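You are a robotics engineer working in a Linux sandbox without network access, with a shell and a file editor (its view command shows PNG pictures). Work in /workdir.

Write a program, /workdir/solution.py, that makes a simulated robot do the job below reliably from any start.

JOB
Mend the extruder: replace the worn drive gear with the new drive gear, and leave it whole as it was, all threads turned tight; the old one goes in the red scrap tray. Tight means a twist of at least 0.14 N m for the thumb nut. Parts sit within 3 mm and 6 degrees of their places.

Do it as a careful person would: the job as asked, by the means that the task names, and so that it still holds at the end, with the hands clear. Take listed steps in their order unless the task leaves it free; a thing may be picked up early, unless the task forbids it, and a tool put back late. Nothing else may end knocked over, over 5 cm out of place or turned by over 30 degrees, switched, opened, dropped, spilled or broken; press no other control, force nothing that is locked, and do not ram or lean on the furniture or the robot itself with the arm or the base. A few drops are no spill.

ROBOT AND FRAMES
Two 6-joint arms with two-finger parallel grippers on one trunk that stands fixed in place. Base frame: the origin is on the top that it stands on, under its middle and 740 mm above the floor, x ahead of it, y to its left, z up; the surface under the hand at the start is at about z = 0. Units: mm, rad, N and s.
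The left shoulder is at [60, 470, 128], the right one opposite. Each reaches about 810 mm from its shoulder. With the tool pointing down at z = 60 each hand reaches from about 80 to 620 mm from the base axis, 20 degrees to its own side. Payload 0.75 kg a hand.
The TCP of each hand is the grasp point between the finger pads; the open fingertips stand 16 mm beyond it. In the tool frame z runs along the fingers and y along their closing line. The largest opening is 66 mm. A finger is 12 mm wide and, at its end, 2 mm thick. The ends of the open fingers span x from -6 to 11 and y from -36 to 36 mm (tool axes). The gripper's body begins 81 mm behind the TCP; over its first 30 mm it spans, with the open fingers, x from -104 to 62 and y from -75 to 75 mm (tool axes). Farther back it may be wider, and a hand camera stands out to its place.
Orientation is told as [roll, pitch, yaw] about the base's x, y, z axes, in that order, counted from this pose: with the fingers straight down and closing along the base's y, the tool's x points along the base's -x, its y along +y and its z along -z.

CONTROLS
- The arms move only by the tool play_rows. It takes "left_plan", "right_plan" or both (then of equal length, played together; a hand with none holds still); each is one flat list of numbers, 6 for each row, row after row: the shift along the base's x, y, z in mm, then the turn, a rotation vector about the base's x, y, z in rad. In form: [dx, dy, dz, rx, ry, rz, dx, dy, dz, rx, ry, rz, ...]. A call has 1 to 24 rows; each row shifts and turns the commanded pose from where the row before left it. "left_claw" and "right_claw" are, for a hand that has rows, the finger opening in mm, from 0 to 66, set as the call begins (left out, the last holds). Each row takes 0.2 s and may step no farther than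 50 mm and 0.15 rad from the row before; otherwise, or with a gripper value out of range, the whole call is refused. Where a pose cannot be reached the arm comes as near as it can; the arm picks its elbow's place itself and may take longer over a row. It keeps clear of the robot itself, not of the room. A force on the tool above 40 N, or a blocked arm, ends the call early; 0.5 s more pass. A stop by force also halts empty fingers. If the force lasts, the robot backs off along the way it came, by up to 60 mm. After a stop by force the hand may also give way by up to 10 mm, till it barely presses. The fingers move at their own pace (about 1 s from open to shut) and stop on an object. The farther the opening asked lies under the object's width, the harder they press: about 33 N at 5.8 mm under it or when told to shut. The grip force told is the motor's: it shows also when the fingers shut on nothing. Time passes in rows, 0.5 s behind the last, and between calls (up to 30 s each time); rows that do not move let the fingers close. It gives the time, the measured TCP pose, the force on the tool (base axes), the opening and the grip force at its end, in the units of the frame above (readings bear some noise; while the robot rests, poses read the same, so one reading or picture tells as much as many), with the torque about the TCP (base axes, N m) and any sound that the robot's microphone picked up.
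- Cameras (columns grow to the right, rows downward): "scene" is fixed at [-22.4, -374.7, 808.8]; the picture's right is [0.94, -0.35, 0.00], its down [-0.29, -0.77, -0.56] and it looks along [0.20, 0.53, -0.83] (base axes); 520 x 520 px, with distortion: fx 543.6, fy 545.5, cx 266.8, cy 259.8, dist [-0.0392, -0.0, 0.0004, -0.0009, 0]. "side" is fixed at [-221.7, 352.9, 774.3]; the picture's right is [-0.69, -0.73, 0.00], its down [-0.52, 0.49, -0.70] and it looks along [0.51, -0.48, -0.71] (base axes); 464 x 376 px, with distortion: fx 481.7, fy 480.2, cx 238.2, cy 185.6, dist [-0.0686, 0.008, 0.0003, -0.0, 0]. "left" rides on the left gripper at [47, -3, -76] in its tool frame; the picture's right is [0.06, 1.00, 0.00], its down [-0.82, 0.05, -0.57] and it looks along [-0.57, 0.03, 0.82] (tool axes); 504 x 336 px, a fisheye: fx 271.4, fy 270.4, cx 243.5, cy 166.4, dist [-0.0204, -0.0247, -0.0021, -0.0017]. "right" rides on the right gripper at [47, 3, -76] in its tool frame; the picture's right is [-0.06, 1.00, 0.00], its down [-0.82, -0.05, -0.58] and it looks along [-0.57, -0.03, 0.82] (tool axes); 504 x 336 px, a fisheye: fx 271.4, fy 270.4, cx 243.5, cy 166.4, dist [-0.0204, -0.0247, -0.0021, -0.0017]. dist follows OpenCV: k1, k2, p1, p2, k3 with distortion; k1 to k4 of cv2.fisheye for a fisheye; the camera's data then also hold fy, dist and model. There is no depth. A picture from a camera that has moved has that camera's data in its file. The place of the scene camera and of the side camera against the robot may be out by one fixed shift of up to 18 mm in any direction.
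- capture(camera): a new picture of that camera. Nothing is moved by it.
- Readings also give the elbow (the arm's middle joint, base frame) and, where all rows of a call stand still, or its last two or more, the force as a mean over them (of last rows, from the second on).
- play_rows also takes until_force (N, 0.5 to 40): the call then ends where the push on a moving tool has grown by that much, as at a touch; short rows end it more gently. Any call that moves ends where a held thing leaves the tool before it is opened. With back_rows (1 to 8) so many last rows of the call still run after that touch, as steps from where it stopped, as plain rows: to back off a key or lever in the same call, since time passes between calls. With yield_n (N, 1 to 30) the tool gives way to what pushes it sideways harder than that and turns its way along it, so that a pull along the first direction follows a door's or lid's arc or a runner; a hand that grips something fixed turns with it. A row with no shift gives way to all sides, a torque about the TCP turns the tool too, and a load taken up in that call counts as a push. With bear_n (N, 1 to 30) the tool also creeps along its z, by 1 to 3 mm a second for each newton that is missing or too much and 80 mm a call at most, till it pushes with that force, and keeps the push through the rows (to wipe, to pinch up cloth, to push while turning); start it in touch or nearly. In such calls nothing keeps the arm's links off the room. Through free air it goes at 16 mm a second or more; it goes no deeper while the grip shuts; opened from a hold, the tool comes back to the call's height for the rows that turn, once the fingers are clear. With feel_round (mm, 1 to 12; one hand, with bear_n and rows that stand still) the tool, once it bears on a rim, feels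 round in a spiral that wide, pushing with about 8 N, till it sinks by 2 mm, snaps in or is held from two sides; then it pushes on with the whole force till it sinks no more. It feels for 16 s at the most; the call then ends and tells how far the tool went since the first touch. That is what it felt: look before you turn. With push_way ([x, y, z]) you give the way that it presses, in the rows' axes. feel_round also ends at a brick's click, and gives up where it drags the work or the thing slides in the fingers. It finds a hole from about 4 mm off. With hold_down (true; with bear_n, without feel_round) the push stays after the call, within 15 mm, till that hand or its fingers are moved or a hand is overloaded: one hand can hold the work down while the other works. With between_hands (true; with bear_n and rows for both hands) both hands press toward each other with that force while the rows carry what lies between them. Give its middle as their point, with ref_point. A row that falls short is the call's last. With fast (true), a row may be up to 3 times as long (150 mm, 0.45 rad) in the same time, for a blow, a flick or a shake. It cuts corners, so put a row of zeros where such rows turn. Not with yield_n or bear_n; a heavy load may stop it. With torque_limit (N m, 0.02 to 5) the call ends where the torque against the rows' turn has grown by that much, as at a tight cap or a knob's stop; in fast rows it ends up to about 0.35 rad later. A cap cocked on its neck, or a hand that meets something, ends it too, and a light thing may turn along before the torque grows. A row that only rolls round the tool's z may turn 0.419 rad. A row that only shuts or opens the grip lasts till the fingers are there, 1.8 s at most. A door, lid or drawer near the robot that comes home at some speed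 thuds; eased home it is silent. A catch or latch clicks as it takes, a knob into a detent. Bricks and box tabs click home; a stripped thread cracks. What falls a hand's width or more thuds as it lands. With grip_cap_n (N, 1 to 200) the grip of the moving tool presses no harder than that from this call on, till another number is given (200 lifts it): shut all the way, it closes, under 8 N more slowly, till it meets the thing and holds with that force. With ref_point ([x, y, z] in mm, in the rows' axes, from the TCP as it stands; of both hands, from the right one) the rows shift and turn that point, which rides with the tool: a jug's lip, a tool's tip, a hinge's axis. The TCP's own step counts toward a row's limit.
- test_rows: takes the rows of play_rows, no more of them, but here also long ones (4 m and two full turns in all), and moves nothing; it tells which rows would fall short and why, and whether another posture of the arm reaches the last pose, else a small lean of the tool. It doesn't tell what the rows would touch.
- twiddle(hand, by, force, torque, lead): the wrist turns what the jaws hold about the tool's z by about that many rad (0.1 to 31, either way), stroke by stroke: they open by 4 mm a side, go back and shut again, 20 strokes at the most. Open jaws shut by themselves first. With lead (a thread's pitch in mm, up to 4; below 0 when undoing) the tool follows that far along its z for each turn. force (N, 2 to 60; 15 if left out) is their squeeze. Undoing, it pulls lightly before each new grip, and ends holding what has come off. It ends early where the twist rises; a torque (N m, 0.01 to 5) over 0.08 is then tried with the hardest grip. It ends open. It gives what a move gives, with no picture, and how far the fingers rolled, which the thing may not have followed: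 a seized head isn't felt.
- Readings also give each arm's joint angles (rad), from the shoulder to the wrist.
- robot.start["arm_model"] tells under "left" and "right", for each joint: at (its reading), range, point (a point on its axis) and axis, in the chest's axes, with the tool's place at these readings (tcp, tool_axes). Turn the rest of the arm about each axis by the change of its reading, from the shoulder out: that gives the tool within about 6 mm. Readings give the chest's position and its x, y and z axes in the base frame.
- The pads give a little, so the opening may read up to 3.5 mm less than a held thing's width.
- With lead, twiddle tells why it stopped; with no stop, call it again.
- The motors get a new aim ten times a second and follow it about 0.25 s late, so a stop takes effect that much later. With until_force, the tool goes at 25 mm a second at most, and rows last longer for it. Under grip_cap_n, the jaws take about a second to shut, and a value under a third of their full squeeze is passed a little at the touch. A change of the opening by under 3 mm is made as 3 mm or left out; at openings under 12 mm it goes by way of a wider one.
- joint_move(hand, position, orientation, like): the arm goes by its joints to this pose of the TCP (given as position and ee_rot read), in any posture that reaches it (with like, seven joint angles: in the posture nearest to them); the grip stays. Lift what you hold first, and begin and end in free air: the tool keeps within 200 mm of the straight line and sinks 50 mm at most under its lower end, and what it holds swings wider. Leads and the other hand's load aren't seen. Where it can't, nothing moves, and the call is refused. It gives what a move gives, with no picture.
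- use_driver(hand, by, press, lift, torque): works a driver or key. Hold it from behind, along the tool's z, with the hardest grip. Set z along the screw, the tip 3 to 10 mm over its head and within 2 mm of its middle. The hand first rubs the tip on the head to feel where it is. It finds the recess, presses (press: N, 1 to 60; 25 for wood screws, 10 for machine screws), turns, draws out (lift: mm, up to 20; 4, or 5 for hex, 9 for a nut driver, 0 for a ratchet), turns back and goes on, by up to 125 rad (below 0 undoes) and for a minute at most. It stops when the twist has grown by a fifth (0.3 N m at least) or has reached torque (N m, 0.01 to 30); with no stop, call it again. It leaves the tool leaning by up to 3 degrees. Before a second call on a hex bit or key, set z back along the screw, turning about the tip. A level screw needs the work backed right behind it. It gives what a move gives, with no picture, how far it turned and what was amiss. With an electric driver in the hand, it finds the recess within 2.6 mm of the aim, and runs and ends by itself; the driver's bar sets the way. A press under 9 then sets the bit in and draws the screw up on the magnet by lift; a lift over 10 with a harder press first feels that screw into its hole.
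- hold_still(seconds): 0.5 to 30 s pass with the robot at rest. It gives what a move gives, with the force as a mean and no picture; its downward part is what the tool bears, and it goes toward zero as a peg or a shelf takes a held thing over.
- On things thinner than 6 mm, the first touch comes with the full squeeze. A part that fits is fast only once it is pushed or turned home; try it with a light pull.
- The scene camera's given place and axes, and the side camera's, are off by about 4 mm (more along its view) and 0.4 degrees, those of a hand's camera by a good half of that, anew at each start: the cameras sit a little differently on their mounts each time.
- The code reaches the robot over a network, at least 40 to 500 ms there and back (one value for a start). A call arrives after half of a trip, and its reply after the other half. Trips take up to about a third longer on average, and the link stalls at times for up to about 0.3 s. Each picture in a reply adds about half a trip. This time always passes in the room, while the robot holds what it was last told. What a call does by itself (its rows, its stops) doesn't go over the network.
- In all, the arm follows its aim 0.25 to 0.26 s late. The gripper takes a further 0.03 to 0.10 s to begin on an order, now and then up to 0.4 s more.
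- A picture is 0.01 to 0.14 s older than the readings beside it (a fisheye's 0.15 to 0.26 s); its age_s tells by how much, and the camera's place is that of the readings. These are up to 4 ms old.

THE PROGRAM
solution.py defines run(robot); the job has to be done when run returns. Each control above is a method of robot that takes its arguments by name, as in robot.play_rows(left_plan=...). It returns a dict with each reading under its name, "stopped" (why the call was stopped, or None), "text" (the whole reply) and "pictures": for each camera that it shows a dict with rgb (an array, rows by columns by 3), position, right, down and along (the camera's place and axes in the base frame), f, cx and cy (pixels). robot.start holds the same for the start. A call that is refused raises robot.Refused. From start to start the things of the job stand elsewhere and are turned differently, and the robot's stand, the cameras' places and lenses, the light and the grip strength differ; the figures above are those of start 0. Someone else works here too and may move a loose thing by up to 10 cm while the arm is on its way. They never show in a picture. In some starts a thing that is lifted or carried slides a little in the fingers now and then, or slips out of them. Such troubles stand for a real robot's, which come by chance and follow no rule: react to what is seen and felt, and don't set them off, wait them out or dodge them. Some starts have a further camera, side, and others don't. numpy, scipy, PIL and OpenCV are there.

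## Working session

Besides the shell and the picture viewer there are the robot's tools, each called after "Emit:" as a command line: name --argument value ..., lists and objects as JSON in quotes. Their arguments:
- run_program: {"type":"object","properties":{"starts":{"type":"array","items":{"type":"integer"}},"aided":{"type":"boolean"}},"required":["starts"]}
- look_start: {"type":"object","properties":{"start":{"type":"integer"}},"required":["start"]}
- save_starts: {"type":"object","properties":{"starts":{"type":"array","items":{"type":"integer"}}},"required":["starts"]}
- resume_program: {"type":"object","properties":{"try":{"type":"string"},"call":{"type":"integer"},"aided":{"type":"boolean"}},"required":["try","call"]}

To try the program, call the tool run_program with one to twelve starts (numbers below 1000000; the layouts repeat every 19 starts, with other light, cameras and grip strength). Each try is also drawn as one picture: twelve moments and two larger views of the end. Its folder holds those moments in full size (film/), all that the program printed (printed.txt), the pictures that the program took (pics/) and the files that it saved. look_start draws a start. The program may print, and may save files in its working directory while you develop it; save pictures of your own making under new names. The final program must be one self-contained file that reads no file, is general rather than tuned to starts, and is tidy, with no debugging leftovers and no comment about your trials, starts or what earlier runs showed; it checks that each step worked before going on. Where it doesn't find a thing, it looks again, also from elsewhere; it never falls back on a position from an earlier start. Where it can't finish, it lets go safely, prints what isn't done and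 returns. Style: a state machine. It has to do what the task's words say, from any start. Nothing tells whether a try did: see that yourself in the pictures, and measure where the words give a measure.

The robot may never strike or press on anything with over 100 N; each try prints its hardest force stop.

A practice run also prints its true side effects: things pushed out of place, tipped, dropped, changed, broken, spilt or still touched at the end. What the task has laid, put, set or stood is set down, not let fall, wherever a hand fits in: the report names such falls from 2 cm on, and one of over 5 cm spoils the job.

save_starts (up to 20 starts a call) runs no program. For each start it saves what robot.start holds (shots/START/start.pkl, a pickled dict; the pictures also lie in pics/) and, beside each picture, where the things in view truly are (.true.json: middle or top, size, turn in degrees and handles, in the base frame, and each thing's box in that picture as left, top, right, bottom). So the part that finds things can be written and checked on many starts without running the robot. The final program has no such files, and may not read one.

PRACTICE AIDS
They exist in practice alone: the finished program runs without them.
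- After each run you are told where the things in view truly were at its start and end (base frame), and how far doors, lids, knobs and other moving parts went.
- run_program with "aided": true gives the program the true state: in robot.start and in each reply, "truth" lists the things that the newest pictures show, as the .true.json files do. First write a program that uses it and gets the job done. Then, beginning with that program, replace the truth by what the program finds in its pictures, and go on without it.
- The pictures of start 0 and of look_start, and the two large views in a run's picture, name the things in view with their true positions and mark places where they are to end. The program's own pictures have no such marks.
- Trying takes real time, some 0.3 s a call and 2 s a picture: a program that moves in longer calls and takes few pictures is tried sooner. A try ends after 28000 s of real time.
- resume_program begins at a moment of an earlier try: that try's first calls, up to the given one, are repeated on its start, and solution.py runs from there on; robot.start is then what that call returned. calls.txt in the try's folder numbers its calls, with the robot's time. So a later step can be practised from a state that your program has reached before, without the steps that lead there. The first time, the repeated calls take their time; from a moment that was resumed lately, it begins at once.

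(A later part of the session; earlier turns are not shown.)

```bash
cd /workdir; cat src/p40_bench.py
```

```text
# ---------------------------------------------------------------- the bench

class Part:
    """A part of the extruder. `where` is "fitted", "started" (a nut that is not tight), "askew" (on its post,
    but not as it should be), "held", "loose", "lost" or "scrapped". `pose` is in the tool's frame while it is
    held, else in the base frame. On its post it lies `offset` off its seat, in the extruder's axes."""

    KINDS = {  # colour, width, height, height of the grip's middle, square
        "nut": ("orange", 21.1, 14.1, 9.5, False), "fan": ("black", 49.8, 11, 6.5, True),
        "spacer": ("white", 12, 11, 6.5, False), "sink": ("white", 50.1, 12, 7, True),
        "worn": ("soot", 15.5, 18, 13.2, False), "gear": ("gold", 15.5, 18, 13.2, False)}

    def __init__(self, name, kind, seat, twist=0.0, where="fitted"):
        self.name, self.kind, self.shape = name, kind, SHAPES[kind]
        self.colour, self.width, self.height, self.hold, self.square = self.KINDS[kind]
        self.radius = self.width / 2 * (np.sqrt(2) if self.square else 1)
        self.middle = np.array([0, 0, self.height / 2])
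        self.pad = np.array([0.0 if kind == "nut" else 2.5, 0, 11])
        self.on_shaft, self.lopsided = kind in ("gear", "worn"), kind in ("nut", "worn")
        self.post_tip = SHAFT_TIP if self.on_shaft else STUD_TIP
        self.span = self.width
        self.seat = pose(seat, yaw_turn(twist))
        self.where, self.pose, self.hand, self.in_doubt = where, None, None, False
        self.offset, self.not_at, self.tried = np.zeros(3), [], []

    @property
    def opening(self):
        return min(66.0, self.span + 15)

    def is_on_post(self):
        return self.where in ("fitted", "started", "askew")

    def centre(self):
        return place(self.pose, self.middle)

    def take(self, hand, T):
        """Notes that the hand has gripped the part at pose T; the pads square it up between them."""
        local = inverse(hand.tool()) @ T
        middle, rotation, closing = place(local, self.middle) * (1, 0, 1), local[:3, :3], np.array([0, 1.0, 0])
        if self.square or self.span != self.width:
            face = max(np.r_[rotation.T, -rotation.T], key=lambda normal: normal[1])
            rotation = turn(np.cross(face, closing)) @ rotation
        else:
            axis = unit(rotation[:, 2] * (1, 0, 1))
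            rotation = np.c_[closing, np.cross(axis, closing), axis]
        self.where, self.hand, self.pose = "held", hand, pose(middle, rotation) @ pose(-self.middle)

    def is_between(self, hand):
        return self.span - 4.5 < hand.opening < self.span + 2

    def grips(self, T):
        """The tool's yaws at which the fingers can close on the part at pose T, each with the span between them."""
        if not self.square and abs(T[2, 2]) > 0.7:
            return [(yaw, self.width) for yaw in np.arange(24) * 15 * DEG]
        faces = T[:3, :2].T if self.square else [np.cross(UP, T[:3, 2])]
        faces = [(face, self.width) for face in faces] + [(T[:3, 2], self.height)]
        return [(np.arctan2(face[1], face[0]) + side * np.pi / 2, span)
                for face, span in faces if abs(face[2]) < 0.5 for side in (1, -1)]

    def flipped(self, T):
        return T @ pose(self.middle, turn((np.pi, 0, 0))) @ pose(-self.middle)

    def lacking(self, T):
        """How many quarter turns the part, at pose T, is from standing as it has to."""
        return 0 if self.kind == "worn" else int(round(np.arccos(np.clip(T[2, 2], -1, 1)) / (np.pi / 2)))

    def found_at(self, T):
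        """Notes the part as loose at pose T. Of the turns that have the same outline, it keeps that nearest
        to its last; which of them is true stays in doubt until the part has been seen from near."""
        if self.pose is not None:
            last = self.pose[:3, :3]
            if not self.lopsided and T[:3, 2] @ last[:, 2] < 0:
                T = self.flipped(T)
            between = T[:3, :3].T @ last
            spin = np.arctan2(between[1, 0] - between[0, 1], between[0, 0] + between[1, 1])
            T = T @ pose(rotation=yaw_turn(spin - self.square * wrap(spin, np.pi / 2)))
        self.where, self.pose, self.in_doubt = "loose", T, self.kind not in ("spacer", "worn")

    def lose(self):
        """Notes that the part is to be sought elsewhere than at its pose."""
        self.where = "lost"
        self.not_at.append(self.centre())

    def grasp(self, T, rotation):
        """The tool's pose, turned as given, with its pads on the part at pose T."""
        centre, heights = place(T, self.middle), self.heights(T)
        if T[2, 2] > 0.7:
            centre[2] = heights.min() + self.hold
        else:
            if abs(T[:3, 2] @ rotation[:, 1]) < 0.7:
                centre += T[:3, 2] * (1, 1, 0) * min(3.0, self.hold + 1 - self.middle[2])
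            centre[2] = max(centre[2] + 1, heights.max() - 12)
        tool = pose(centre, rotation) @ pose(-self.pad)
        return raised(tool, max(0.0, heights.min() + 2.2 - place(tool, BLADE)[:, 2].min()))

    def heights(self, T):
        return place(T, self.shape.edges(np.zeros(3))[:, :3])[:, 2]

    def resting(self, point, rotation, floor=0.0):
        """The pose, turned as given, in which the part rests on the floor with its middle over the point."""
        T = pose((point[0], point[1], 0), rotation) @ pose(-self.middle)
        return raised(T, floor - self.heights(T).min())

    def ways_to_lie(self):
        """Turns that between them come near the outline of every way in which the part can rest."""
        flat = [yaw_turn(yaw) for yaw in np.arange(10 if self.square else 1) * np.pi / 20]
        flat += [turn((np.pi, 0, 0))] * self.lopsided
        yaws = np.arange(16 if self.lopsided else 8) * np.pi / 8
        return flat + [yaw_turn(yaw) @ turn((np.pi / 2, 0, 0)) for yaw in yaws]


def leaning(yaw, lean):
    """The tool's turn; a lean above 0 lowers the side that bears the camera."""
    return yaw_turn(yaw) @ turn((0, -lean, 0)) @ TOOL_DOWN


def upright_lean(in_tool):
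    """The lean of the tool at which a part, turned as given in the tool's frame, stands upright."""
    return np.arctan2(-in_tool[0, 2], -in_tool[2, 2])


def resting_lean(in_tool):
    """The lean at which to set a held part down, and the quarter turns that it then lacks to stand upright."""
    if abs(in_tool[1, 2]) > 0.7:
        return wrap(np.arctan2(-in_tool[0, 0], -in_tool[2, 0]), np.pi / 2), 1
    for quarters in (0, 1, -1, 2):
        lean = wrap(upright_lean(in_tool) - quarters * np.pi / 2)
        if LEANS[0] - 8 * DEG < lean < LEANS[1] + 8 * DEG:
            return np.clip(lean, *LEANS), abs(quarters)


def extruder_signs(view, camera):
    """Where a picture shows the fan's hub with the nuts beside it, and at which yaw of the extruder."""
    hub = TopView.mean(TopView(view, camera, 86).of(view.colours["teal"]), 8)
    nuts = TopView.mean(TopView(view, camera, 97).of(view.colours["orange"]), 8)
    yaws = np.arange(-np.pi / 2, np.pi / 2, 7.5 * DEG)
    pairs = np.array([sum(np.roll(nuts, np.round(-(yaw_turn(yaw)[:2, :2] @ stud) / TopView.CELL).astype(int), (0, 1))
                          for stud in STUDS) for yaw in yaws])
    return hub * pairs.max(axis=0) / 2, yaws[pairs.argmax(axis=0)]


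def find_tray(view, camera):
    """The pose of the red tray in a picture, which may hide some of it, and the share of it that shows."""
    top = TopView(view, camera, 22)
    votes = np.where(top.of(view.colours["red"]) > 0.5, 1.0, -1.0 * top.seen).astype(np.float32)
    span = np.arange(-33, 34) * TopView.CELL
    offsets, found = np.stack(np.meshgrid(span, span, indexing="ij"), axis=-1), []
    for yaw in np.arange(0, 180, 4) * DEG:
        inside = np.all(np.abs(offsets @ yaw_turn(yaw)[:2, :2]) < TRAY_HALF, axis=-1).astype(np.float32)
        shares = cv2.filter2D(votes, -1, inside / inside.sum(), borderType=cv2.BORDER_CONSTANT)
        found.append((pose((*TopView.GRID.reshape(-1, 2)[shares.argmax()], 0), yaw_turn(yaw)), shares.max()))
    return max(found, key=lambda fit: fit[1])


def fit_loose(view, camera, part, T, covers, reach, yaw=6.0):
    """Fits a part that rests near pose T; gives its pose and how well that agrees, from 0 to 1."""
    prior = doubt((4, 4, 1.5), (1, 1, yaw), camera[:3, :3].T)
    fit = fit_shape(view, part.shape, inverse(camera) @ T, prior, reach, covers, part.middle)
    found = camera @ fit.seen
    spin = turn_of(found[:3, :3] @ T[:3, :3].T)[2] if part.square or abs(T[2, 2]) < 0.7 else 0.0
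    level = pose(place(found, part.middle), yaw_turn(spin) @ T[:3, :3]) @ pose(-part.middle)
    return level, fit.agreement * min(1.0, fit.count / 25)


def colour_share(view, seen, part):
    """How much of the part's colour the picture has within its outline."""
    points = 0.7 * part.shape.edges(np.zeros(3))[::3, :3] + 0.3 * part.middle
    return np.minimum(view.sample(view.colours[part.colour], view.project(place(seen, points))[None]), 1).mean()


def face_signs(view, seen, part):
    """Reads the end face of a part that is turned to the camera. Gives whether the pose takes it for the top,
    how much it looks like the top (above 1: it does), and whether its fins run crosswise; None if it shows badly."""
    top = seen[:3, 2] @ place(seen, part.middle) < 0
    face = (seen if top else part.flipped(seen)) @ pose((0, 0, part.height))
    if unit(face[:3, 3]) @ face[:3, 2] > -0.6 or np.linalg.norm(face[:3, 3]) > 150:
        return None

    def colours(x, y):
        points = place(face, np.stack(np.broadcast_arrays(x, y, 0.0), axis=-1))
        pixels = view.project(points.reshape(-1, 3)).reshape(points.shape[:2] + (2,))
        return np.log(view.sample(view.rgb, pixels) + 20)

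    angles = np.linspace(0, 2 * np.pi, 208, endpoint=False)

    def rings(*radii):
        return colours(np.outer(radii, np.cos(angles)), np.outer(radii, np.sin(angles)))

    if part.kind == "fan":  # a teal hub
        return top, np.median(rings(2, 4, 6) @ (-1, 1, 0)) / 0.25, False
    if part.kind == "nut":  # no collar
        steps = np.abs(np.diff(rings(3.8, 4.4, 5, 5.6, 6.2, 6.8).mean(axis=2), 2, axis=0)).max(axis=0)
        return top, 0.13 / np.percentile(steps, 80), False
    if part.kind == "sink":  # fins
        span = np.arange(-12, 12, 0.5)
        light = colours(span[:, None], span).mean(axis=2)
        ripples = [np.abs(np.fft.rfft(np.diff(light.mean(axis=axis))))[6:9].max() for axis in (1, 0)]
        return top, max(ripples) / 0.3, ripples[1] > ripples[0]
    rim = rings(7.1, 7.35, 7.6, 7.85, 8.1).mean(axis=0)  # teeth; blur can hide them, so their lack counts little
    rim -= ndimage.gaussian_filter1d(rim, 4, axis=0, mode="wrap")
    power = (np.abs(np.fft.rfft(np.tanh(rim / (2 * rim.std(axis=0))), axis=0)) ** 2).sum(axis=1)
    teeth = power[GEAR_TEETH - 1:GEAR_TEETH + 2].max() / power[GEAR_TEETH + np.r_[-9:-3, 4:10]].mean()
    return top, max(teeth / 3.6, 0.5), False


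def likely_spots(view, camera, part, floor, allowed):
    """The allowed points at which a picture shows something like the part; on the bench, with open ground round it."""
    top = TopView(view, camera, floor + 0.6 * part.height)
    bare = view.bare()
    likeness = np.minimum(view.colours[part.colour] * (2 if part.kind == "sink" else 1), 1)
    image = top.of((1 - bare) * likeness)
    score = TopView.mean(image, 0.45 * part.width)
    if floor == 0:
        score -= TopView.mean(image, part.radius + 14, part.radius + 5)
        ground = top.of(np.max([bare, view.colours["red"], view.colours["blue"]], axis=0))
        ring = [TopView.mean(cells, part.radius + 20, part.radius + 8) for cells in (ground, top.seen)]
        score *= ramp(ring[0] / (ring[1] + 0.05), 0.1, 0.85)
    return TopView.peaks(score * allowed, 0.12, 3)


class Bench:
    """What is known of the bench top: where it is bare, and what stands on it."""

    def __init__(self, gauge, parts):
        self.gauge, self.parts = gauge, parts
        self.tray, self.tray_vagueness = None, np.inf
        self.bare_votes, self.votes = np.zeros((2,) + TopView.GRID.shape[:2])
        self.fixtures = np.zeros(TopView.GRID.shape[:2], bool)

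    def mask_extruder(self, view, camera, shape):
        """Keeps the shape's solids, its blue base aside, out of the picture's top views."""
        seen = inverse(camera) @ self.gauge.site()
        rods = [(material, x - r, x + r, y - r, y + r, low, high) for material, x, y, r, low, high in shape.rods]
        for material, *limits in shape.boxes + rods:
            if material != "blue":
                view.mask(place(seen, filled(list(product(limits[:2], limits[2:4], limits[4:])))), 2)

    def take_in(self, view, camera):
        """Adds what a picture shows of the bare mat; steep and recent views count most."""
        self.mask_extruder(view, camera, EXTRUDER_ROOM)
        top = TopView(view, camera, 0)
        weight = top.seen * top.steepness ** 6
        self.bare_votes += weight * (top.of(view.bare()) - 0.5 * self.bare_votes)
        self.votes += weight * (1 - 0.5 * self.votes)

    def bare(self):
        return self.bare_votes > 0.62 * self.votes

    def unknown(self):
        """The cells that are neither bare nor taken by a thing whose shape is known."""
        known = TopView.round(self.gauge.state[:2], 80) | TopView.round(np.zeros(2), 90)
        known = known | self.over_tray(TopView.GRID, 20)
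        for part in self.loose_parts():
            known = known | TopView.round(part.centre(), part.radius + 14)
        return ~self.bare() & ~known | self.fixtures

    def note_fixtures(self):
        """Takes for fixed what is unknown and too big to be a gear."""
        unknown = self.unknown()
        labels, _ = ndimage.label(unknown | ndimage.binary_closing(unknown, iterations=4))
        self.fixtures = (labels > 0) & (np.bincount(labels.ravel())[labels] * TopView.CELL ** 2 > 1400)

    def backdrop(self):
        """Heights for the big things behind the work, which count as leaning back like the leaflet."""
        cores = TopView.mean(self.fixtures & (TopView.GRID[..., 0] > 260), 32) > 0.85
        behind = np.logical_or.accumulate(TopView.mean(cores, 29) > 0.004, axis=0)
        return np.where(behind, np.minimum(2.6 * (TopView.CELL * np.cumsum(behind, axis=0) - 7), 280), -50)

    def note_tray(self, view, camera, anyway=False):
        """Takes the tray's pose from a picture that shows it, unless a nearer or fuller one has shown it."""
        found, share = find_tray(view, camera)
        vagueness = np.linalg.norm(camera[:3, 3] - found[:3, 3]) + 600 * (1 - share)
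        if share > 0.45 and (anyway or self.tray is None or vagueness < self.tray_vagueness):
            self.tray, self.tray_vagueness = found, vagueness
            self.fixtures &= ~self.over_tray(TopView.GRID, 20)
        return share > 0.45

    def loose_parts(self, but=None):
        return [part for part in self.parts if part.where in ("loose", "scrapped") and part is not but]

    def over_tray(self, points, margin=0.0):
        if self.tray is None:
            return np.zeros(np.shape(points)[:-1], bool)
        local = (np.asarray(points)[..., :2] - self.tray[:2, 3]) @ self.tray[:2, :2]
        return np.all(np.abs(local) < TRAY_HALF + margin, axis=-1)

    def deck(self):
        """The height of the extruder's top face as it now stands."""
        tops = [part.seat[2, 3] + part.height for part in self.parts if part.square and part.is_on_post()]
        return max([PLATE_TOP] + tops)

    def solids(self, but=None):
        """The shapes of the extruder, a part aside, and of the tray, each with its pose."""
        return [(self.assembly(but), self.gauge.site())] + [(TRAY, self.tray)] * (self.tray is not None)

    def covers(self, camera, but=None):
        return [(shape, inverse(camera) @ T) for shape, T in self.solids(but)]

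    def assembly(self, but=None):
        shape = FRAME
        for part in self.parts:
            if part.is_on_post() and part is not but:
                shape = shape + part.shape.shifted(*(part.seat[:3, 3] + part.offset))
        return shape

    def free_room(self):
        """For each cell, how far off the nearest thing is."""
        taken = ~self.bare() | self.over_tray(TopView.GRID, 5) | TopView.round(np.zeros(2), 90)
        for part in self.loose_parts():
            taken = taken | TopView.round(part.centre(), part.radius)
        return ndimage.distance_transform_edt(~taken) * TopView.CELL

    def gap_gauge(self, part):
        """A function that tells how much room the gripper has in a pose and at an opening, the part aside.
        Things that are known only as not being the mat count as being higher the wider they are."""
        solids = self.solids() + [(TRUNK, np.eye(4)), (STUD_ROOM, self.gauge.site())]
        solids += [(other.shape, other.pose) for other in self.loose_parts(part)]
        solids = [(shape, inverse(T)) for shape, T in solids]
        unknown = self.unknown()
        heights = np.where(unknown, 2 + 1.3 * TopView.CELL * ndimage.distance_transform_edt(unknown), -50)
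        heights = np.maximum(heights, self.backdrop())

        def gap(T, opening):
            gaps = []
            for points, spare in ((place(T, both_fingers(opening)), 0), (place(T, GRIPPER_BODY), 2)):
                gaps += [shape.distance(place(back, points)) - spare for shape, back in solids]
                gaps.append((points[:, 2] - heights[TopView.cells(points)]).min() - spare + 5)
            return min(gaps)

        return gap

    def spot(self, view, camera, covers, part, on_deck=False):
        """Seeks a loose part in a picture, on the bench or on the extruder; gives its pose and how well that agrees."""
        site, deck = self.gauge.site(), self.deck()
        if on_deck:
            allowed = TopView.round(site[:2, 3], 36)
        else:
            self.mask_extruder(view, camera, self.assembly())
            x, y = np.moveaxis(TopView.GRID, -1, 0)
            allowed = (x < 520) & ((x > 0) | (np.abs(y) > 200))
            allowed &= (self.backdrop() < 20) & (TopView.mean(self.fixtures, 24) < 0.8)
        taken = [(np.zeros(2), 45)] + [(point, 12) for point in part.not_at]
        taken += [(other.centre(), other.radius + 3) for other in self.loose_parts(part)]
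        taken += [(place(site, other.seat[:3, 3]), other.radius) for other in self.parts
                  if on_deck and other.is_on_post() and other.seat[2, 3] >= deck]
        for point, radius in taken:
            allowed &= ~TopView.round(point, radius)
        found, cluttered = [(None, 0.0)], TopView.mean(self.fixtures, 14) > (0.2 if part.colour == "white" else 0.7)
        for point in likely_spots(view, camera, part, deck * on_deck, allowed):
            on_base = FRAME.distance(place(inverse(site), [(*point, 1)])) < 0
            floor = deck if on_deck else TRAY_FLOOR * self.over_tray(point) + BASE_TOP * on_base
            for rotation in part.ways_to_lie():
                T, agreement = fit_loose(view, camera, part, part.resting(point, rotation, floor),
                                         covers + self.covers(camera), 12 if part.square else 5, yaw=12)
                centre = place(T, part.middle)
                room = min(shape.distance(place(inverse(at), [centre])) for shape, at in self.solids())
                if room > 0.3 * min(part.width, part.height) and allowed[TopView.cells(centre)]:
                    agreement *= ramp(colour_share(view, inverse(camera) @ T, part), 0.08, 0.25)
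                    found.append((T, agreement * (0.75 if cluttered[TopView.cells(centre)] else 1)))
        return max(found, key=lambda fit: fit[1])
```

```bash
cd /workdir; sed -n 1,420p src/p50_job.py
```

```text
# ---------------------------------------------------------------- the job

Grasp = namedtuple("Grasp", "cost hand tool span opening part_pose lacking room")


class Job:
    """The state machine. Each state is a method that does one step, checks it and gives the next state."""

    TRAVEL_HEIGHT = 138.0
    PITCH, THREAD = 0.7, 4.2
    TWIST, LEAST_TWIST = 0.21, 0.16
    SURE, MOST_AWKWARD = 0.65, 2.0
    MOST_TROUBLES, MOST_STEPS = 20, 220

    def __init__(self, robot):
        self.robot, self.gauge = robot, Gauge()
        self.hands = [Hand(robot, side, self.gauge) for side in ("left", "right")]
        self.worker, self.busy = None, None
        self.worn = Part("worn gear", "worn", (0, 0, 31), twist=28 * DEG)
        self.gear = Part("new gear", "gear", (0, 0, 31), twist=28 * DEG, where="lost")
        self.stack = ([Part("heat sink", "sink", (0, 0, 52))]
                      + [Part("spacer", "spacer", (x, y, 64)) for x, y in STUDS]
                      + [Part("fan", "fan", (0, 0, 75))]
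                      + [Part("thumb nut", "nut", (x, y, 86)) for x, y in STUDS])
        self.bench = Bench(self.gauge, [self.worn, self.gear] + self.stack)
        self.part, self.troubles, self.surveyed = None, [], False
        self.wrist_frictions = []

    def run(self):
        state = self.prepare
        for _ in range(self.MOST_STEPS):
            try:
                state = state()
            except (Trouble, self.robot.Refused) as trouble:
                self.troubles.append(str(trouble))
                state = self.recover
            if state is None:
                return
            if len(self.troubles) >= self.MOST_TROUBLES:
                break
        self.give_up()

    # -- states that get to know the bench

    def prepare(self):
        for hand in self.hands:
            hand.get_in_step()
            for x in (0, -40, 30):
                hand.move(pose((x, 0, 0)) @ hand.home, opening=66)
                if hand.find_mount() > 0.85:
                    break
            if hand.mount_agreement < 0.6:
                raise Trouble("the %s camera does not show its fingers" % hand.side)
        return self.locate

    def locate(self):
        """Finds the extruder."""
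        total, best, yaws = np.zeros((3,) + TopView.GRID.shape[:2])
        for x, y in ((0, 0), (-60, 120), (30, 200)):
            views = [View(self.robot.capture(camera=name)["pictures"][name])
                     for name in ("scene", "side") if name in self.robot.start["pictures"]]
            for hand in self.hands:
                self.travel(hand, pose((x, -hand.sign * y, 0)) @ hand.home)
                views.append(hand.look())
            for view in views:
                score, yaw = extruder_signs(view, view.told)
                total += ndimage.maximum_filter(score, 17) ** 2
                yaws, best = np.where(score > best, yaw, yaws), np.maximum(best, score)
            for point in TopView.peaks(cv2.GaussianBlur(total, (0, 0), 4), 0.02, 2):
                near = best * TopView.round(point, 25)
                self.gauge.state[:3] = np.r_[point, yaws.flat[near.argmax()]]
                if self.confirm_site(self.nearer_hand()):
                    self.worker = self.busy
                    return self.survey
        raise Trouble("the extruder is not to be seen")

    def survey(self):
        """Maps the bench, looks out for the tray and the new gear, and picks the arm for the work."""
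        helper = next(hand for hand in self.hands if hand is not self.worker)
        views = []
        for hand in (self.worker, helper):
            if hand is helper and not self.calibrate(helper):
                raise Trouble("the %s camera does not make out the extruder" % helper.side)
            for view in self.sweep(hand, 210):
                self.bench.note_tray(view, hand.camera())
                views.append((view, hand.camera(), hand.finger_covers()))
        self.bench.note_fixtures()
        found, agreement = max((self.bench.spot(*view, self.gear) for view in views), key=lambda fit: fit[1])
        if agreement > self.SURE:
            self.gear.found_at(found)
        self.worker, self.surveyed = self.nearer_hand(), True
        return self.choose

    def choose(self):
        """Picks the step that brings the first open item forward."""
        if not self.open_items():
            return self.inspect
        goal, part = self.open_items()[0]
        self.part = self.held_by(self.busy) or part
        if self.part is not part:
            return self.set_down
        if part.where == "lost":
            return self.search
        if part.where == "started" and goal == "fit":
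            return self.screw_on
        if part.is_on_post():
            return self.unscrew if part.kind == "nut" else self.lift_off
        if goal == "scrap" and self.bench.tray is None and part.where == "loose":
            return self.search_tray
        if part.where == "loose":
            return self.pick_up
        if goal == "scrap" and self.tray_place(part.hand) is not None:
            return self.scrap
        if goal == "fit" and part.hand is self.worker and self.is_held_well(part):
            return self.fit
        return self.set_down

    def search(self):
        """Looks for a part that is not where it was thought to be: first near there, then all over."""
        part = self.part
        near = part.centre() if part.pose is not None else None
        off_post = np.linalg.norm((near - self.seat_of(part)[:3, 3])[:2]) if near is not None else np.inf
        if off_post < 65 and self.search_extruder(part):
            return self.choose
        for hand, view in self.search_views(near):
            found, agreement = self.bench.spot(view, hand.camera(), hand.finger_covers(), part)
            if agreement > self.SURE:
                part.found_at(found)
                return self.choose
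        part.not_at = []
        if off_post >= 65 and self.search_extruder(part):
            return self.choose
        if off_post < 25:
            part.where = "askew"
        raise Trouble("the %s is not to be seen" % part.name)

    def search_tray(self):
        for hand, view in self.search_views(None):
            if self.bench.note_tray(view, hand.camera()):
                return self.choose
        raise Trouble("the scrap tray is not to be seen")

    # -- states that move parts

    def unscrew(self):
        hand, nut = self.worker, self.part
        low, high = self.reach_for_nut(nut)
        for stroke in range(30):
            self.grip_nut(nut, high)
            if stroke > 0 or nut.offset[2] < self.THREAD:
                nut.where = "started"
                self.turn_nut(nut, low)
            before = hand.tool()
            if hand.feel(raised(before, 9), 3, 4.5):
                return self.draw_off(self.seat_of(nut), before)
            hand.move(before, free=False)
            self.let_go_of_nut(nut)
        raise Trouble("a thumb nut does not come off")

    def lift_off(self):
        hand, part = self.worker, self.part
        part.span = part.width
        opening = part.width + 9 if part.on_shaft else part.opening
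        rotation = self.handy_seat(part, inverse(part.grasp(np.eye(4), leaning(-np.pi / 2, 0))), True)[:3, :3]

        def grasp():
            return part.grasp(self.seat_of(part), self.gauge.site()[:3, :3] @ rotation @ leaning(-np.pi / 2, 0))

        self.travel(hand, raised(grasp(), self.TRAVEL_HEIGHT - 10 - grasp()[2, 3]), opening)
        self.sight(hand)
        hand.move(raised(grasp(), 16), pace=8)
        self.sight(hand)
        hand.settle(raised(grasp(), 14), across=1.0, along=3)
        if not hand.feel(grasp(), 5, 4):
            raise Trouble("the fingers do not get down beside the " + part.name)
        hand.settle(grasp())
        self.grip_on(hand, part, self.seat_of(part))
        return self.draw_off(self.seat_of(part), hand.tool())

    def pick_up(self):
        part = self.part
        way = self.best_grasp(part, part.pose)
        if way is None or way.room < -1:
            self.part = self.hindrance(part) or part
            if self.part is not part:
                return self.pick_up
        if way is None:
            return self.leave_in_tray
        hand, rotation, part.pose, part.span = way.hand, way.tool[:3, :3], way.part_pose, way.span
        self.travel(hand, way.tool @ pose((0, 0, -100)), part.opening)
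        signs = []
        for back in (40, 12, None):
            before, view = part.pose, hand.look()
            if not self.find_again(hand, part, view):
                return self.choose
            signs.append(face_signs(view, inverse(hand.camera()) @ part.pose, part))
            spin = turn_of(part.pose[:3, :3] @ before[:3, :3].T)
            rotation = turn(spin) @ rotation
            if back is not None:
                hand.move(part.grasp(part.pose, rotation) @ pose((0, 0, -back)), pace=back / 3, opening=way.opening)
        self.check_side(part, [sign for sign in signs if sign is not None])
        grasp = part.grasp(part.pose, rotation)
        part.tried.append(rotation)
        hand.settle(grasp @ pose((0, 0, -9)), across=1.0, along=3)
        if not hand.feel(grasp, 5, 4, grasp[:3, 2]):
            raise Trouble("the fingers do not get down beside the " + part.name)
        hand.settle(grasp, across=1.0, along=1.0, tries=3)
        self.grip_on(hand, part, part.pose)
        part.take(hand, part.pose)
        if not hand.feel(raised(hand.tool(), 25), 9, 7):
            raise Trouble("the %s sticks" % part.name)
        self.check_hold(part)
        part.tried = []
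        return self.choose

    def leave_in_tray(self):
        """A part that cannot be grasped may stay where it lies only if it is the worn gear in the tray."""
        part = self.part
        if part is not self.worn or not self.bench.over_tray(part.centre()):
            part.lose()
            raise Trouble("there is no way to grasp the " + part.name)
        hand = next((hand for hand in self.hands if self.can_finish(hand, part)), self.worker)
        self.travel(hand, down((*part.centre()[:2], self.TRAVEL_HEIGHT), hand.yaw) @ pose((20, 0, 0)))
        return self.check_scrapped

    def set_down(self):
        part = self.part
        hand = part.hand
        target = self.parking_place(part)
        self.travel(hand, raised(target, 100))
        self.bench.take_in(self.look_past(hand, part), hand.camera())
        if self.bench.free_room()[TopView.cells(place(target @ part.pose, part.middle))] < part.radius + 2:
            return self.set_down
        self.let_down(part, target, 0.0)
        return self.choose

    def scrap(self):
        part = self.part
        hand = part.hand
        for _ in range(4):
            target = self.tray_place(hand)
            if target is None:
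                return self.choose
            self.travel(hand, raised(target, 115))
            before = self.bench.tray
            views = (self.look_past(hand, part) for _ in self.standpoints(hand))
            if not any(self.bench.note_tray(view, hand.camera(), True) for view in views):
                self.bench.tray = None
                return self.choose
            if np.linalg.norm(self.bench.tray[:2, 3] - before[:2, 3]) < 12:
                break
        self.let_down(part, self.tray_place(hand), TRAY_FLOOR)
        return self.check_scrapped

    def fit(self):
        """Threads the held part on its post or posts and guides it down to its seat."""
        hand, part = self.worker, self.part
        seat = self.handy_seat(part, part.pose, not part.square)
        tip = part.post_tip - seat[2, 3]

        def over_seat(height):
            return self.gauge.site() @ raised(seat, height) @ inverse(part.pose)

        def height():
            return -hand.miss(over_seat(0))[2]

        self.travel(hand, over_seat(STUD_TIP + 16 - seat[2, 3]))
        self.sight(hand, part)
        if part.on_shaft:
            hand.settle(over_seat(STUD_TIP + 10 - seat[2, 3]), across=1.5, along=4)
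            hand.move(over_seat(tip + 14), pace=8)
            self.sight(hand, part)
        hand.move(over_seat(tip + 5), pace=4)
        self.sight(hand, part)
        if not self.is_held_well(part):
            hand.move(over_seat(STUD_TIP + 16 - seat[2, 3]), pace=8)
            return self.choose
        hand.settle(over_seat(tip + 3), across=0.5)
        hand.feel(over_seat(tip - 8), 2.2, 3)
        if height() > tip - (5.5 if part.on_shaft else 2.5):
            hand.seek_hole()
        if height() > tip - 2.5 or np.hypot(*hand.miss(over_seat(0))[:2]) > 5:
            raise Trouble("the %s does not go on" % part.name)
        if part.kind == "nut":
            part.where, part.offset = "started", UP * self.THREAD
            return self.screw_on
        hand.feel(over_seat(-6), 3, 3.5)
        hand.relax()
        self.sight(hand, part)
        if height() > (9.5 if part.on_shaft else 2.5) or np.hypot(*hand.miss(over_seat(0))[:2]) > 4:
            raise Trouble("the %s does not go all the way down" % part.name)
        hand.grip(part.width + 9 if part.on_shaft else part.opening)
        part.where = "askew"
        hand.lift(30)
        return self.check_seat

    def screw_on(self):
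        hand, nut = self.worker, self.part
        held = nut.is_between(hand)
        low, high = self.stroke_range(nut) if held else self.reach_for_nut(nut)
        wanted = self.TWIST
        for stroke in range(30):
            if stroke > 0 or not held:
                self.grip_nut(nut, low)
            hand.move(raised(hand.tool(), -1), free=False)
            self.turn_nut(nut, high, pace=0.3, torque_limit=0.12)
            twist = self.tighten(high, wanted) if hand.stopped else 0.0
            self.let_go_of_nut(nut)
            if twist > wanted:
                nut.where, nut.offset = "askew", np.zeros(3)
                hand.lift(22)
                return self.check_seat
            if twist > 0.12:
                wanted = max(self.LEAST_TWIST, wanted - 0.015)
        nut.where = "askew"
        raise Trouble("a thumb nut does not get tight")

    # -- states that end a step or the job

    def check_seat(self):
        part = self.part
        self.worker.get_in_step()
        if not self.is_seated(part):
            raise Trouble("the %s does not sit in its place" % part.name)
        part.where = "fitted"
        return self.choose

    def check_scrapped(self):
        hand, part = self.busy, self.worn
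        view = hand.look()
        self.find_again(hand, part, view)
        covers = hand.finger_covers() + self.bench.covers(hand.camera())
        _, agreement = fit_loose(view, hand.camera(), part, part.pose, covers, 0)
        if agreement < self.SURE or not self.bench.over_tray(part.centre(), -8):
            part.lose()
            raise Trouble("the worn gear is not seen in the tray")
        part.where = "scrapped"
        return self.choose

    def inspect(self):
        """A last look at the whole extruder."""
        self.travel(self.worker, pose((0, -self.worker.sign * 60, -40)) @ self.viewpoint(self.worker), 66)
        for part in self.stack[-3:]:
            if not self.is_seated(part):
                part.where = "askew"
                raise Trouble("the %s does not sit in its place" % part.name)
        return self.finish

    def finish(self):
        for hand in self.hands:
            self.travel(hand, hand.home)
        print("The new gear is fitted, the extruder is whole and tight, and the worn gear lies in the tray.")

    def recover(self):
        """Lets go of what is fixed, gets into free air, and finds out what the hands still hold."""
        for hand in self.hands if self.busy is None else [self.busy]:
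            hand.bias, hand.stickiness = np.zeros((2, 6))
            hand.relax()
            hand.in_step = False
            part = self.held_by(hand)
            if part is not None and not part.is_between(hand):
                self.note_slip(part)
            elif part is not None and hand.tool()[2, 3] < self.TRAVEL_HEIGHT - 12:
                if not hand.feel(raised(hand.tool(), 12), 4, 7):
                    hand.relax()
                    self.note_slip(part)
                    part.lose()
            if self.held_by(hand) is None and self.part is not None:
                hand.grip(np.clip(self.part.span + 7, hand.opening, 66))
            if hand.tool()[2, 3] < self.TRAVEL_HEIGHT - 5:
                hand.lift(self.TRAVEL_HEIGHT - hand.tool()[2, 3])
            hand.get_in_step()
        if self.worker is None:
            return self.prepare
        return self.choose if self.surveyed else self.survey

    def give_up(self):
        """Sets down what is held, draws the hands back, and tells what is left."""
        for step in (self.recover, self.set_down, lambda: self.travel(self.busy, self.busy.home)):
            try:
                if step != self.set_down or self.held_by(self.busy) is not None:
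                    step()
            except (Trouble, self.robot.Refused):
                pass
        items = ["%s the %s" % (goal, part.name) for goal, part in self.open_items()] or ["the last check"]
        print("Not done: %s. Last trouble: %s." % (", ".join(items), (["too many steps"] + self.troubles)[-1]))

    # -- checks

    def open_items(self):
        """What is still to be done, in order."""
        items = [("scrap", self.worn)] if self.worn.where != "scrapped" else []
        items += [("fit", part) for part in [self.gear] + self.stack if part.where != "fitted"]
        level = items[0][1].seat[2, 3] if items else np.inf
        in_the_way = [part for part in self.stack[::-1] if part.seat[2, 3] > level and part.where != "loose"]
        return [("take off", part) for part in in_the_way] + items

    def held_by(self, hand):
        return next((part for part in self.bench.parts if part.where == "held" and part.hand is hand), None)

    @staticmethod
    def note_slip(part):
        part.where, part.pose, part.offset = "lost", part.hand.tool() @ part.pose, np.zeros(3)

    @staticmethod
    def is_held_well(part):
        """Whether the part stands upright enough in the fingers, and far enough out of them, to be fitted."""
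        tips_over_foot = place(inverse(part.pose), BLADE[:2])[:, 2].min()
        return abs(upright_lean(part.pose)) < 7 * DEG and tips_over_foot > part.hold - 6.2

    def check_hold(self, part, view=None):
        """Measures how the part lies in the fingers."""
        hand = part.hand
        if not part.is_between(hand):
            raise Trouble("the %s has slipped out of the fingers" % part.name)
        view, to_camera, covers = view or hand.look(), inverse(hand.mount), hand.finger_covers()
        axes, expected = to_camera[:3, :3], to_camera @ part.pose
        fit = fit_shape(view, part.shape, expected, doubt((1, 0.4, 0.6), (0.4, 1, 0.4), axes), 0, covers, part.middle)
```

```bash
cd /workdir; sed -n 421,820p src/p50_job.py
```

```text
        if fit.agreement < 0.7:
            sliding = doubt((4, 0.5, 4), (0.5, 10, 0.5), axes)
            slid = fit_shape(view, part.shape, expected, sliding, 14, covers, part.middle)
            fit = slid if slid.agreement > fit.agreement + 0.12 else fit
        if fit.agreement > 0.35:
            part.pose = hand.mount @ fit.seen

    def sight(self, hand, part=None):
        """Looks at the extruder to put the gauge right. The part, held or newly put on, is not relied on for it."""
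        view, covers = hand.look(), hand.finger_covers()
        if part is not None and part.where == "held":
            self.check_hold(part, view)
            covers.append((part.shape, inverse(hand.mount) @ part.pose))
        elif part is not None:
            covers.append((part.shape, inverse(hand.camera()) @ self.seat_of(part)))
        shape = self.bench.assembly(part)
        if hand.sight_extruder(view, shape, covers) or hand.sight_extruder(view, shape, covers, 25):
            return view
        if part is not None and part.where == "lost":
            return view
        raise Trouble("the extruder cannot be made out")

    def is_seated(self, part):
        """Measures how far a part on its post lies off its seat. A spacer, which shows poorly on the heat sink,
        has been felt home and counts as seated unless it is clearly seen higher up."""
        fits = []
        for _ in self.standpoints(self.worker):
            offset, agreement = self.fit_on_post(self.sight(self.worker, part), part, (0, 4, 8))
            if part.kind == "spacer":
                seated = agreement < 0.55 or offset[2] < 5.5
            else:
                seated = agreement > 0.2 and np.hypot(*offset[:2]) < 2.5 and offset[2] < 2.5
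            fits.append((agreement + 0.15 * seated, seated, offset))
            if fits[-1][0] > 0.55:
                break
        _, seated, offset = max(fits, key=lambda fit: fit[0])
        part.offset = np.r_[np.clip(offset[:2], -1, 1) * part.square, 0 if seated else max(0, offset[2])]
        return seated

    def fit_on_post(self, view, part, rises):
        """The offset from its seat at which a view shows the part on its post, and how well that agrees."""
        camera, site = self.worker.camera(), self.gauge.site()
        covers = self.worker.finger_covers() + self.bench.covers(camera, part)
        play = 1.0 if part.square else 0.5
        prior = doubt((play, play, 1.5 if part.square else 3), (0.5, 0.5, 2), camera[:3, :3].T)
        guesses = [inverse(camera) @ site @ raised(part.seat, rise) for rise in rises]
        fits = [fit_shape(view, part.shape, guess, prior, 0, covers, part.middle) for guess in guesses]
        fit = max(fits, key=lambda fit: fit.agreement + 0.1 * (fit is fits[0]))
        return (inverse(site) @ camera @ fit.seen)[:3, 3] - part.seat[:3, 3], fit.agreement * min(1.0, fit.count / 25)

    def find_again(self, hand, part, view):
        """Looks at a loose part. True if it lies about as thought; else its record is put right."""
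        camera, covers, before = hand.camera(), hand.finger_covers(), part.pose
        found, agreement = fit_loose(view, camera, part, before, covers + self.bench.covers(camera), 16)
        if agreement < 0.75:
            other, better = self.bench.spot(view, camera, covers, part, part.heights(before).min() > PLATE_TOP - 5)
            if better > max(agreement + 0.1, 0.6):
                part.found_at(other)
                return np.linalg.norm(difference(part.pose, before) / (8, 8, 8, 0.3, 0.3, 0.3)) < 1
        if agreement < 0.45:
            part.lose()
            return False
        part.pose = found
        return True

    @staticmethod
    def check_side(part, signs):
        """Tells from near views of its face whether a part that was found lies the way round that it is thought to."""
        if part.in_doubt and signs:
            looks_like_top = np.prod([max(likeness, 0.1) for _, likeness, _ in signs]) > 1
            taken_for_top, _, crosswise = signs[-1]
            if looks_like_top != taken_for_top:
                part.pose = part.flipped(part.pose)
                raise Trouble("the %s lies the other way up" % part.name)
            if looks_like_top and crosswise:
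                part.pose = part.pose @ pose(rotation=yaw_turn(np.pi / 2))
                raise Trouble("the %s lies crosswise" % part.name)
            part.in_doubt = part.lacking(part.pose) > 0

    # -- ways of looking

    def viewpoint(self, hand):
        x, y = self.gauge.state[:2]
        return down((np.clip(x, 170, 260), y + hand.sign * 110, 200), hand.yaw)

    def calibrate(self, hand, reach=45):
        """Lets a hand whose errors are not yet known find the extruder, from afar and then from nearer."""
        self.travel(hand, self.viewpoint(hand))
        shape = self.bench.assembly()
        if not hand.sight_extruder(hand.look(), shape, hand.finger_covers(), reach, 0.55):
            return False
        self.travel(hand, pose((0, -hand.sign * 50, -30)) @ self.viewpoint(hand))
        return hand.sight_extruder(hand.look(), shape, hand.finger_covers(), 20, 0.55)

    def confirm_site(self, hand):
        """Checks the guess at the extruder's place, and tells its front from its back."""
        if not self.calibrate(hand):
            return False
        view, shape, agreements = hand.look(), self.bench.assembly(), []
        for yaw in (0, np.pi):
            seen = inverse(hand.camera()) @ self.gauge.site() @ pose(rotation=yaw_turn(yaw))
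            agreements.append(fit_shape(view, shape, seen, doubt(1, 0.5, np.eye(3)), 0, hand.finger_covers()).agreement)
        self.gauge.state[2] += np.pi * (agreements[1] > agreements[0] + 0.03)
        return True

    def sweep(self, hand, x):
        for y in (20, 125, 230, 335):
            target = down((x, hand.sign * y, 200), hand.yaw)
            if np.hypot(x, y) > 150 and hand.reaches(target):
                self.travel(hand, target)
                view = hand.look()
                self.bench.take_in(view, hand.camera())
                yield view

    @staticmethod
    def standpoints(hand):
        """Halts where the hand is, and then a little farther back to either side."""
        start = hand.tool()
        yield
        for step in ((25, 0, -20), (-25, 0, -20)):
            if hand.reaches(start @ pose(step)):
                hand.move(start @ pose((0, 0, step[2])), start @ pose(step))
                yield

    def search_extruder(self, part):
        """Looks whether a lost part has gone on its post, or lies on top of the extruder or beside it."""
        hand, site = self.worker, self.gauge.site()
        for yaw in (0, 0.8, -0.8):
            self.travel(hand, down((*site[:2, 3], self.TRAVEL_HEIGHT), hand.yaw + yaw) @ pose((20, 0, 0)), 66)
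            view = self.sight(hand, part)
            offset, on_post = self.fit_on_post(view, part, np.arange(0, part.post_tip - part.seat[2, 3] + 2, 3.5))
            found, agreement = max((self.bench.spot(view, hand.camera(), hand.finger_covers(), part, on_deck)
                                    for on_deck in (True, False)), key=lambda fit: fit[1])
            if on_post > max(0.55, agreement - 0.15):
                part.where, part.offset = "askew", offset
                return True
            if agreement > self.SURE:
                part.found_at(found)
                return True
        return False

    def search_views(self, near):
        hands = sorted(self.hands, key=lambda hand: hand is not self.busy)
        if near is not None:
            hand = hands[0]
            for aside, yaw in ((0, 0), (70, 0), (0, 0.7), (0, -0.7)):
                target = down((np.clip(near[0], 165, 290), near[1] + hand.sign * aside, 170), hand.yaw + yaw)
                if hand.reaches(target):
                    self.travel(hand, target, 66)
                    yield hand, hand.look()
        for x in (210, 290, 150, 30):
            for hand in hands:
                self.travel(hand, hand.home, 66)
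                for view in self.sweep(hand, x):
                    yield hand, view

    def look_past(self, hand, part):
        view = hand.look()
        self.check_hold(part, view)
        view.mask(place(inverse(hand.mount) @ part.pose, part.shape.edges(np.zeros(3))[:, :3]), 6)
        return view

    # -- choices of poses

    def nearer_hand(self):
        return min(self.hands, key=lambda hand: np.linalg.norm(hand.chain.shoulder[:2] - self.gauge.state[:2]))

    def seat_of(self, part):
        return self.gauge.site() @ pose(part.offset) @ part.seat

    def handy_seat(self, part, in_tool, any_way):
        """The part's seat, or that turned half round if the worker reaches it better so."""
        options = [part.seat, part.seat @ pose(rotation=yaw_turn(np.pi))]
        tools = [self.gauge.site() @ seat @ inverse(in_tool) for seat in options]
        turned = [self.worker.awkwardness(tool) for tool in tools]
        return options[int(turned[0] > (turned[1] if any_way else self.MOST_AWKWARD))]

    def best_grasp(self, part, T):
        """The way to take a part at pose T with the most room and the fewest regrasps, or None.
        Room may be lacking only over the last millimetres, which the hand covers by feel."""
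        gap, options = self.bench.gap_gauge(part), []
        leans = np.r_[np.array([0, -5, 5, -13, 13, -24, 24]) * DEG, LEANS]
        for T, lean in product((T, part.flipped(T)) if part.kind == "spacer" else (T,), leans):
            for yaw, span in part.grips(T):
                tool = part.grasp(T, leaning(yaw, lean))
                for play in (15, 7, 5):
                    opening = min(66.0, span + play)
                    room = gap(tool, opening)
                    if room > (2 if play > 7 else -1):
                        break
                if room < -6 or room < -1 and gap(tool @ pose((0, 0, -9)), opening) < 0:
                    continue
                approach = min(gap(tool @ pose((0, 0, -back)), opening) for back in (50, 100))
                if approach < -1:
                    continue
                room = min(room, approach)
                lacking = part.lacking(T) and resting_lean(tool[:3, :3].T @ T[:3, :3])[1]
                cost = 4 * max(0, 8 - room) + 40 * (room < 0.5) + 200 * (room < -1) + 15 - play
                cost += 25 * abs(lean) + 2 * (lean > 0) + 70 * lacking + 10 * (span != part.width)
                if part.square and not part.lacking(T):
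                    cost += 9 * (self.worker.awkwardness(self.seat_of(part) @ inverse(T) @ tool) > self.MOST_AWKWARD)
                for tried in part.tried:
                    cost += 20 * (tool[:3, 1] @ tried[:, 1]) ** 4 + 8 * (tool[:3, 2] @ tried[:, 2] > 0.99)
                options += [Grasp(cost + 2 * hand.awkwardness(tool) + 9 * (not self.can_finish(hand, part)),
                                  hand, tool, span, opening, T, lacking, room) for hand in self.hands]
        for grasp in sorted(options, key=lambda option: option.cost):
            ends = [grasp.tool, grasp.tool @ pose((0, 0, -100))]
            if grasp.hand.reaches(*ends, *[self.aloft(end) for end in ends]):
                return grasp
        return None

    def hindrance(self, part):
        """A loose part that lies close to this one and can be moved away, or None."""
        gaps = {other: np.linalg.norm(other.centre() - part.centre()) - other.radius - part.radius
                for other in self.bench.loose_parts(part) if other.where == "loose"}
        for other in sorted(gaps, key=gaps.get):
            way = self.best_grasp(other, other.pose) if gaps[other] < 20 else None
            if way is not None and way.room >= -1:
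                return other
        return None

    def aloft(self, T):
        return raised(T, max(0.0, self.TRAVEL_HEIGHT - T[2, 3]))

    @staticmethod
    def off_trunk(hand, T):
        """A pose near T that is far enough from the trunk for the gripper to turn in it."""
        points = [175 * unit(T[:2, 3] + (0, hand.sign * aside)) for aside in (0, 40, 80)]
        poses = [pose((*point, T[2, 3]), T[:3, :3]) for point in points]
        return next((option for option in poses if hand.reaches(option)), T)

    def can_finish(self, hand, part):
        if part is not self.worn:
            return hand is self.worker
        nearer = self.bench.tray[:3, 3] + 12 * unit(hand.chain.shoulder - self.bench.tray[:3, 3])
        return hand.reaches(down((*nearer[:2], 145), hand.yaw))

    def parking_place(self, part):
        """The tool's pose that sets the held part on a free spot, within reach of the hand that is to go on with it."""
        hand = part.hand
        taker = min(self.hands, key=lambda other: (part.kind == "worn" and self.bench.tray is not None
                                                   and not self.can_finish(other, part), other is not self.worker))
        (lean, lacking), room, gap = resting_lean(part.pose), self.bench.free_room(), self.bench.gap_gauge(part)
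        lacking *= part.kind != "worn"
        wanted = np.array([200, hand.sign * 210 * (taker is hand)])
        spots = TopView.GRID[::6, ::6].reshape(-1, 2)
        spots = spots[(spots[:, 0] > 50) & (spots[:, 0] < 330) & (np.abs(spots[:, 1]) < 335)]
        spots = spots[np.argsort(np.linalg.norm((spots - wanted) * (1.5, 1), axis=1))]
        for spare, least_gap in ((26, 10), (16, 6), (8, 3), (4, 2)):
            for spot in spots[room[TopView.cells(spots)] > part.radius + spare][::3 if lacking else 1]:
                if spare > 4 and not taker.reaches(down((*spot, self.TRAVEL_HEIGHT), taker.yaw)):
                    continue
                for yaw in (0, 0.8, -0.8, 1.6, -1.6) if abs(lean) > 10 * DEG or lacking or spare < 10 else (0,):
                    target = self.standing(part, spot, leaning(hand.yaw + yaw, lean), 0.0)
                    if gap(target, part.opening) > least_gap and hand.reaches(target, raised(target, 125)):
                        if not lacking or spare == 4 or self.can_right(part, target @ part.pose):
                            return target
        raise Trouble("there is no free spot for the " + part.name)

    def can_right(self, part, T):
        way = self.best_grasp(part, T)
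        return way is not None and way.room >= -1 and way.lacking < part.lacking(T)

    @staticmethod
    def standing(part, spot, rotation, floor):
        """The tool's pose, turned as given, at which the held part touches the floor at the spot."""
        return part.resting(spot, rotation @ part.pose[:3, :3], floor) @ inverse(part.pose)

    def tray_place(self, hand):
        """The tool's pose that stands the worn gear in the tray, or None if this hand cannot."""
        tray, part = self.bench.tray, self.worn
        if tray is None:
            return None
        gap, lean = self.bench.gap_gauge(part), resting_lean(part.pose)[0]
        rotations = [leaning(hand.yaw + yaw, lean) for yaw in np.arange(-5, 6) * 0.35]
        for spot in place(tray, [(0, 0, 0), (24, 0, 0), (-24, 0, 0), (0, 14, 0), (0, -14, 0)]):
            targets = [self.standing(part, spot, rotation, TRAY_FLOOR) for rotation in rotations]
            for target in sorted(targets, key=lambda T: hand.awkwardness(T) - min(gap(T, part.opening), 14) / 3):
                if gap(target, part.opening) > 5 and hand.reaches(target, raised(target, 120)):
                    return target
        return None

    def stroke_range(self, nut):
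        """The widest span of the wrist's angle over a nut in which the gripper keeps clear of the trunk."""
        hand = self.worker
        middle = nut.grasp(self.seat_of(nut), leaning(hand.yaw, 0))
        own = hand.angles_for(middle)[5] * hand.chain.spin
        angles = np.linspace(-hand.ROLL_LIMIT, hand.ROLL_LIMIT, 56)
        tools = [middle @ pose(rotation=yaw_turn(angle - own)) for angle in angles]
        labels, count = ndimage.label([TRUNK.distance(place(tool, GRIPPER_BODY)) > 10 for tool in tools])
        if count == 0:
            raise Trouble("there is no room to turn a thumb nut")
        span = angles[labels == 1 + np.bincount(labels)[1:].argmax()]
        return span[0], span[-1]

    # -- motions

    def travel(self, hand, target, opening=None):
        """Goes up, across and down to the target. The other hand makes way first."""
        if self.busy not in (None, hand):
            self.travel(self.busy, self.busy.home)
        self.busy = hand
        start = hand.tool()
        way = difference(target, start)
        stops = []
        if np.hypot(*way[:2]) > 12 or np.linalg.norm(way[3:]) > 0.3:
            stops = [self.aloft(start), self.aloft(target)]
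            if np.linalg.norm(way[3:]) > 0.3:
                stops[1:1] = [self.off_trunk(hand, T) for T in stops if np.hypot(*T[:2, 3]) < 160]
            stops = [T for T in stops if min(np.linalg.norm(difference(T, end)[:3]) for end in (start, target)) > 2]
        hand.move(*stops, target, pace=30, opening=opening)

    def grip_on(self, hand, part, T):
        """Closes the fingers on the part, which should be at pose T."""
        hand.grip(0)
        if hand.opening < part.span - 4.5:
            part.where, part.pose = "lost", T
        if not part.is_between(hand):
            raise Trouble("the fingers did not close on the " + part.name)

    def draw_off(self, T, tool):
        """Draws the part, which lay at pose T when the tool was at `tool`, up off its post."""
        hand, part = self.worker, self.part
        part.take(hand, hand.tool() @ inverse(tool) @ T)
        part.offset = np.zeros(3)
        if not hand.feel(raised(tool, part.post_tip + 6 - T[2, 3]), 6, 9):
            raise Trouble("the %s sticks" % part.name)
        hand.move(raised(tool, self.TRAVEL_HEIGHT - tool[2, 3]), pace=8)
        self.check_hold(part)
        return self.choose

    def let_down(self, part, target, floor):
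        """Lowers the held part until it stands on the floor, lets go, and backs off."""
        hand, spot = part.hand, place(target @ part.pose, part.middle)
        hand.move(raised(target, 14), pace=15)
        self.check_hold(part)
        target = self.standing(part, spot, target[:3, :3], floor)
        hand.move(raised(target, 5), pace=4, free=False)
        if hand.feel(raised(target, -9), 1.5, 1.8):
            raise Trouble("the %s finds no footing" % part.name)
        if hand.miss(target)[2] < -6:
            self.bench.bare_votes[TopView.round(spot, part.radius)] = 0
            raise Trouble("something is in the way of the " + part.name)
        hand.relax()
        T = hand.tool() @ part.pose
        hand.grip(part.opening)
        upward = max(np.r_[T[:3, :3].T, -T[:3, :3].T], key=lambda axis: axis[2])
        level = turn(np.cross(upward, UP)) @ T[:3, :3]
        part.where, part.pose = "loose", part.resting(place(T, part.middle), level, part.heights(T).min())
        hand.lift(35)

    def reach_for_nut(self, nut):
        """Brings the open fingers over a nut on its stud; gives the span in which the wrist may turn."""
        hand = self.worker
        self.travel(hand, raised(nut.grasp(self.seat_of(nut), leaning(hand.yaw, 0)), 28), nut.opening)
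        self.sight(hand)
        hand.move(raised(nut.grasp(self.seat_of(nut), leaning(hand.yaw, 0)), 10), pace=6)
        return self.stroke_range(nut)

    def grip_nut(self, nut, angle):
        """Turns the open fingers back to the wrist's angle, centres them on the stud and grips the nut."""
        hand = self.worker
        hand.roll(angle - hand.wrist(), torque_limit=0.35)
        if hand.stopped:
            raise Trouble("the open fingers have met something")
        self.wrist_frictions.append(abs(hand.twist()))
        self.sight(hand)
        rotation = hand.tool()[:3, :3]
        hand.settle(nut.grasp(self.seat_of(nut), turn(np.cross(rotation[:, 2], -UP)) @ rotation), 1.0, 1.5, 4)
        self.grip_on(hand, nut, self.seat_of(nut))

    def turn_nut(self, nut, angle, **options):
        hand, start = self.worker, self.worker.wrist()
        hand.roll(angle - start, **options)
        nut.offset[2] = np.clip(nut.offset[2] - self.PITCH * (hand.wrist() - start) / (2 * np.pi), 0, self.THREAD)

    def tighten(self, limit, wanted):
        """Turns the gripped nut on in short steps; gives the highest twist that two steps running have met."""
        hand, last, best = self.worker, 0.0, 0.0
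        for _ in range(15):
            if best > wanted or hand.wrist() > limit:
                break
            hand.roll(0.07)
            twist = hand.twist() - np.mean(self.wrist_frictions)
            last, best = twist, max(best, min(last, twist))
        return best

    def let_go_of_nut(self, nut):
        self.worker.grip(nut.opening)
        self.worker.lift(8)


def run(robot):
    Job(robot).run()
```

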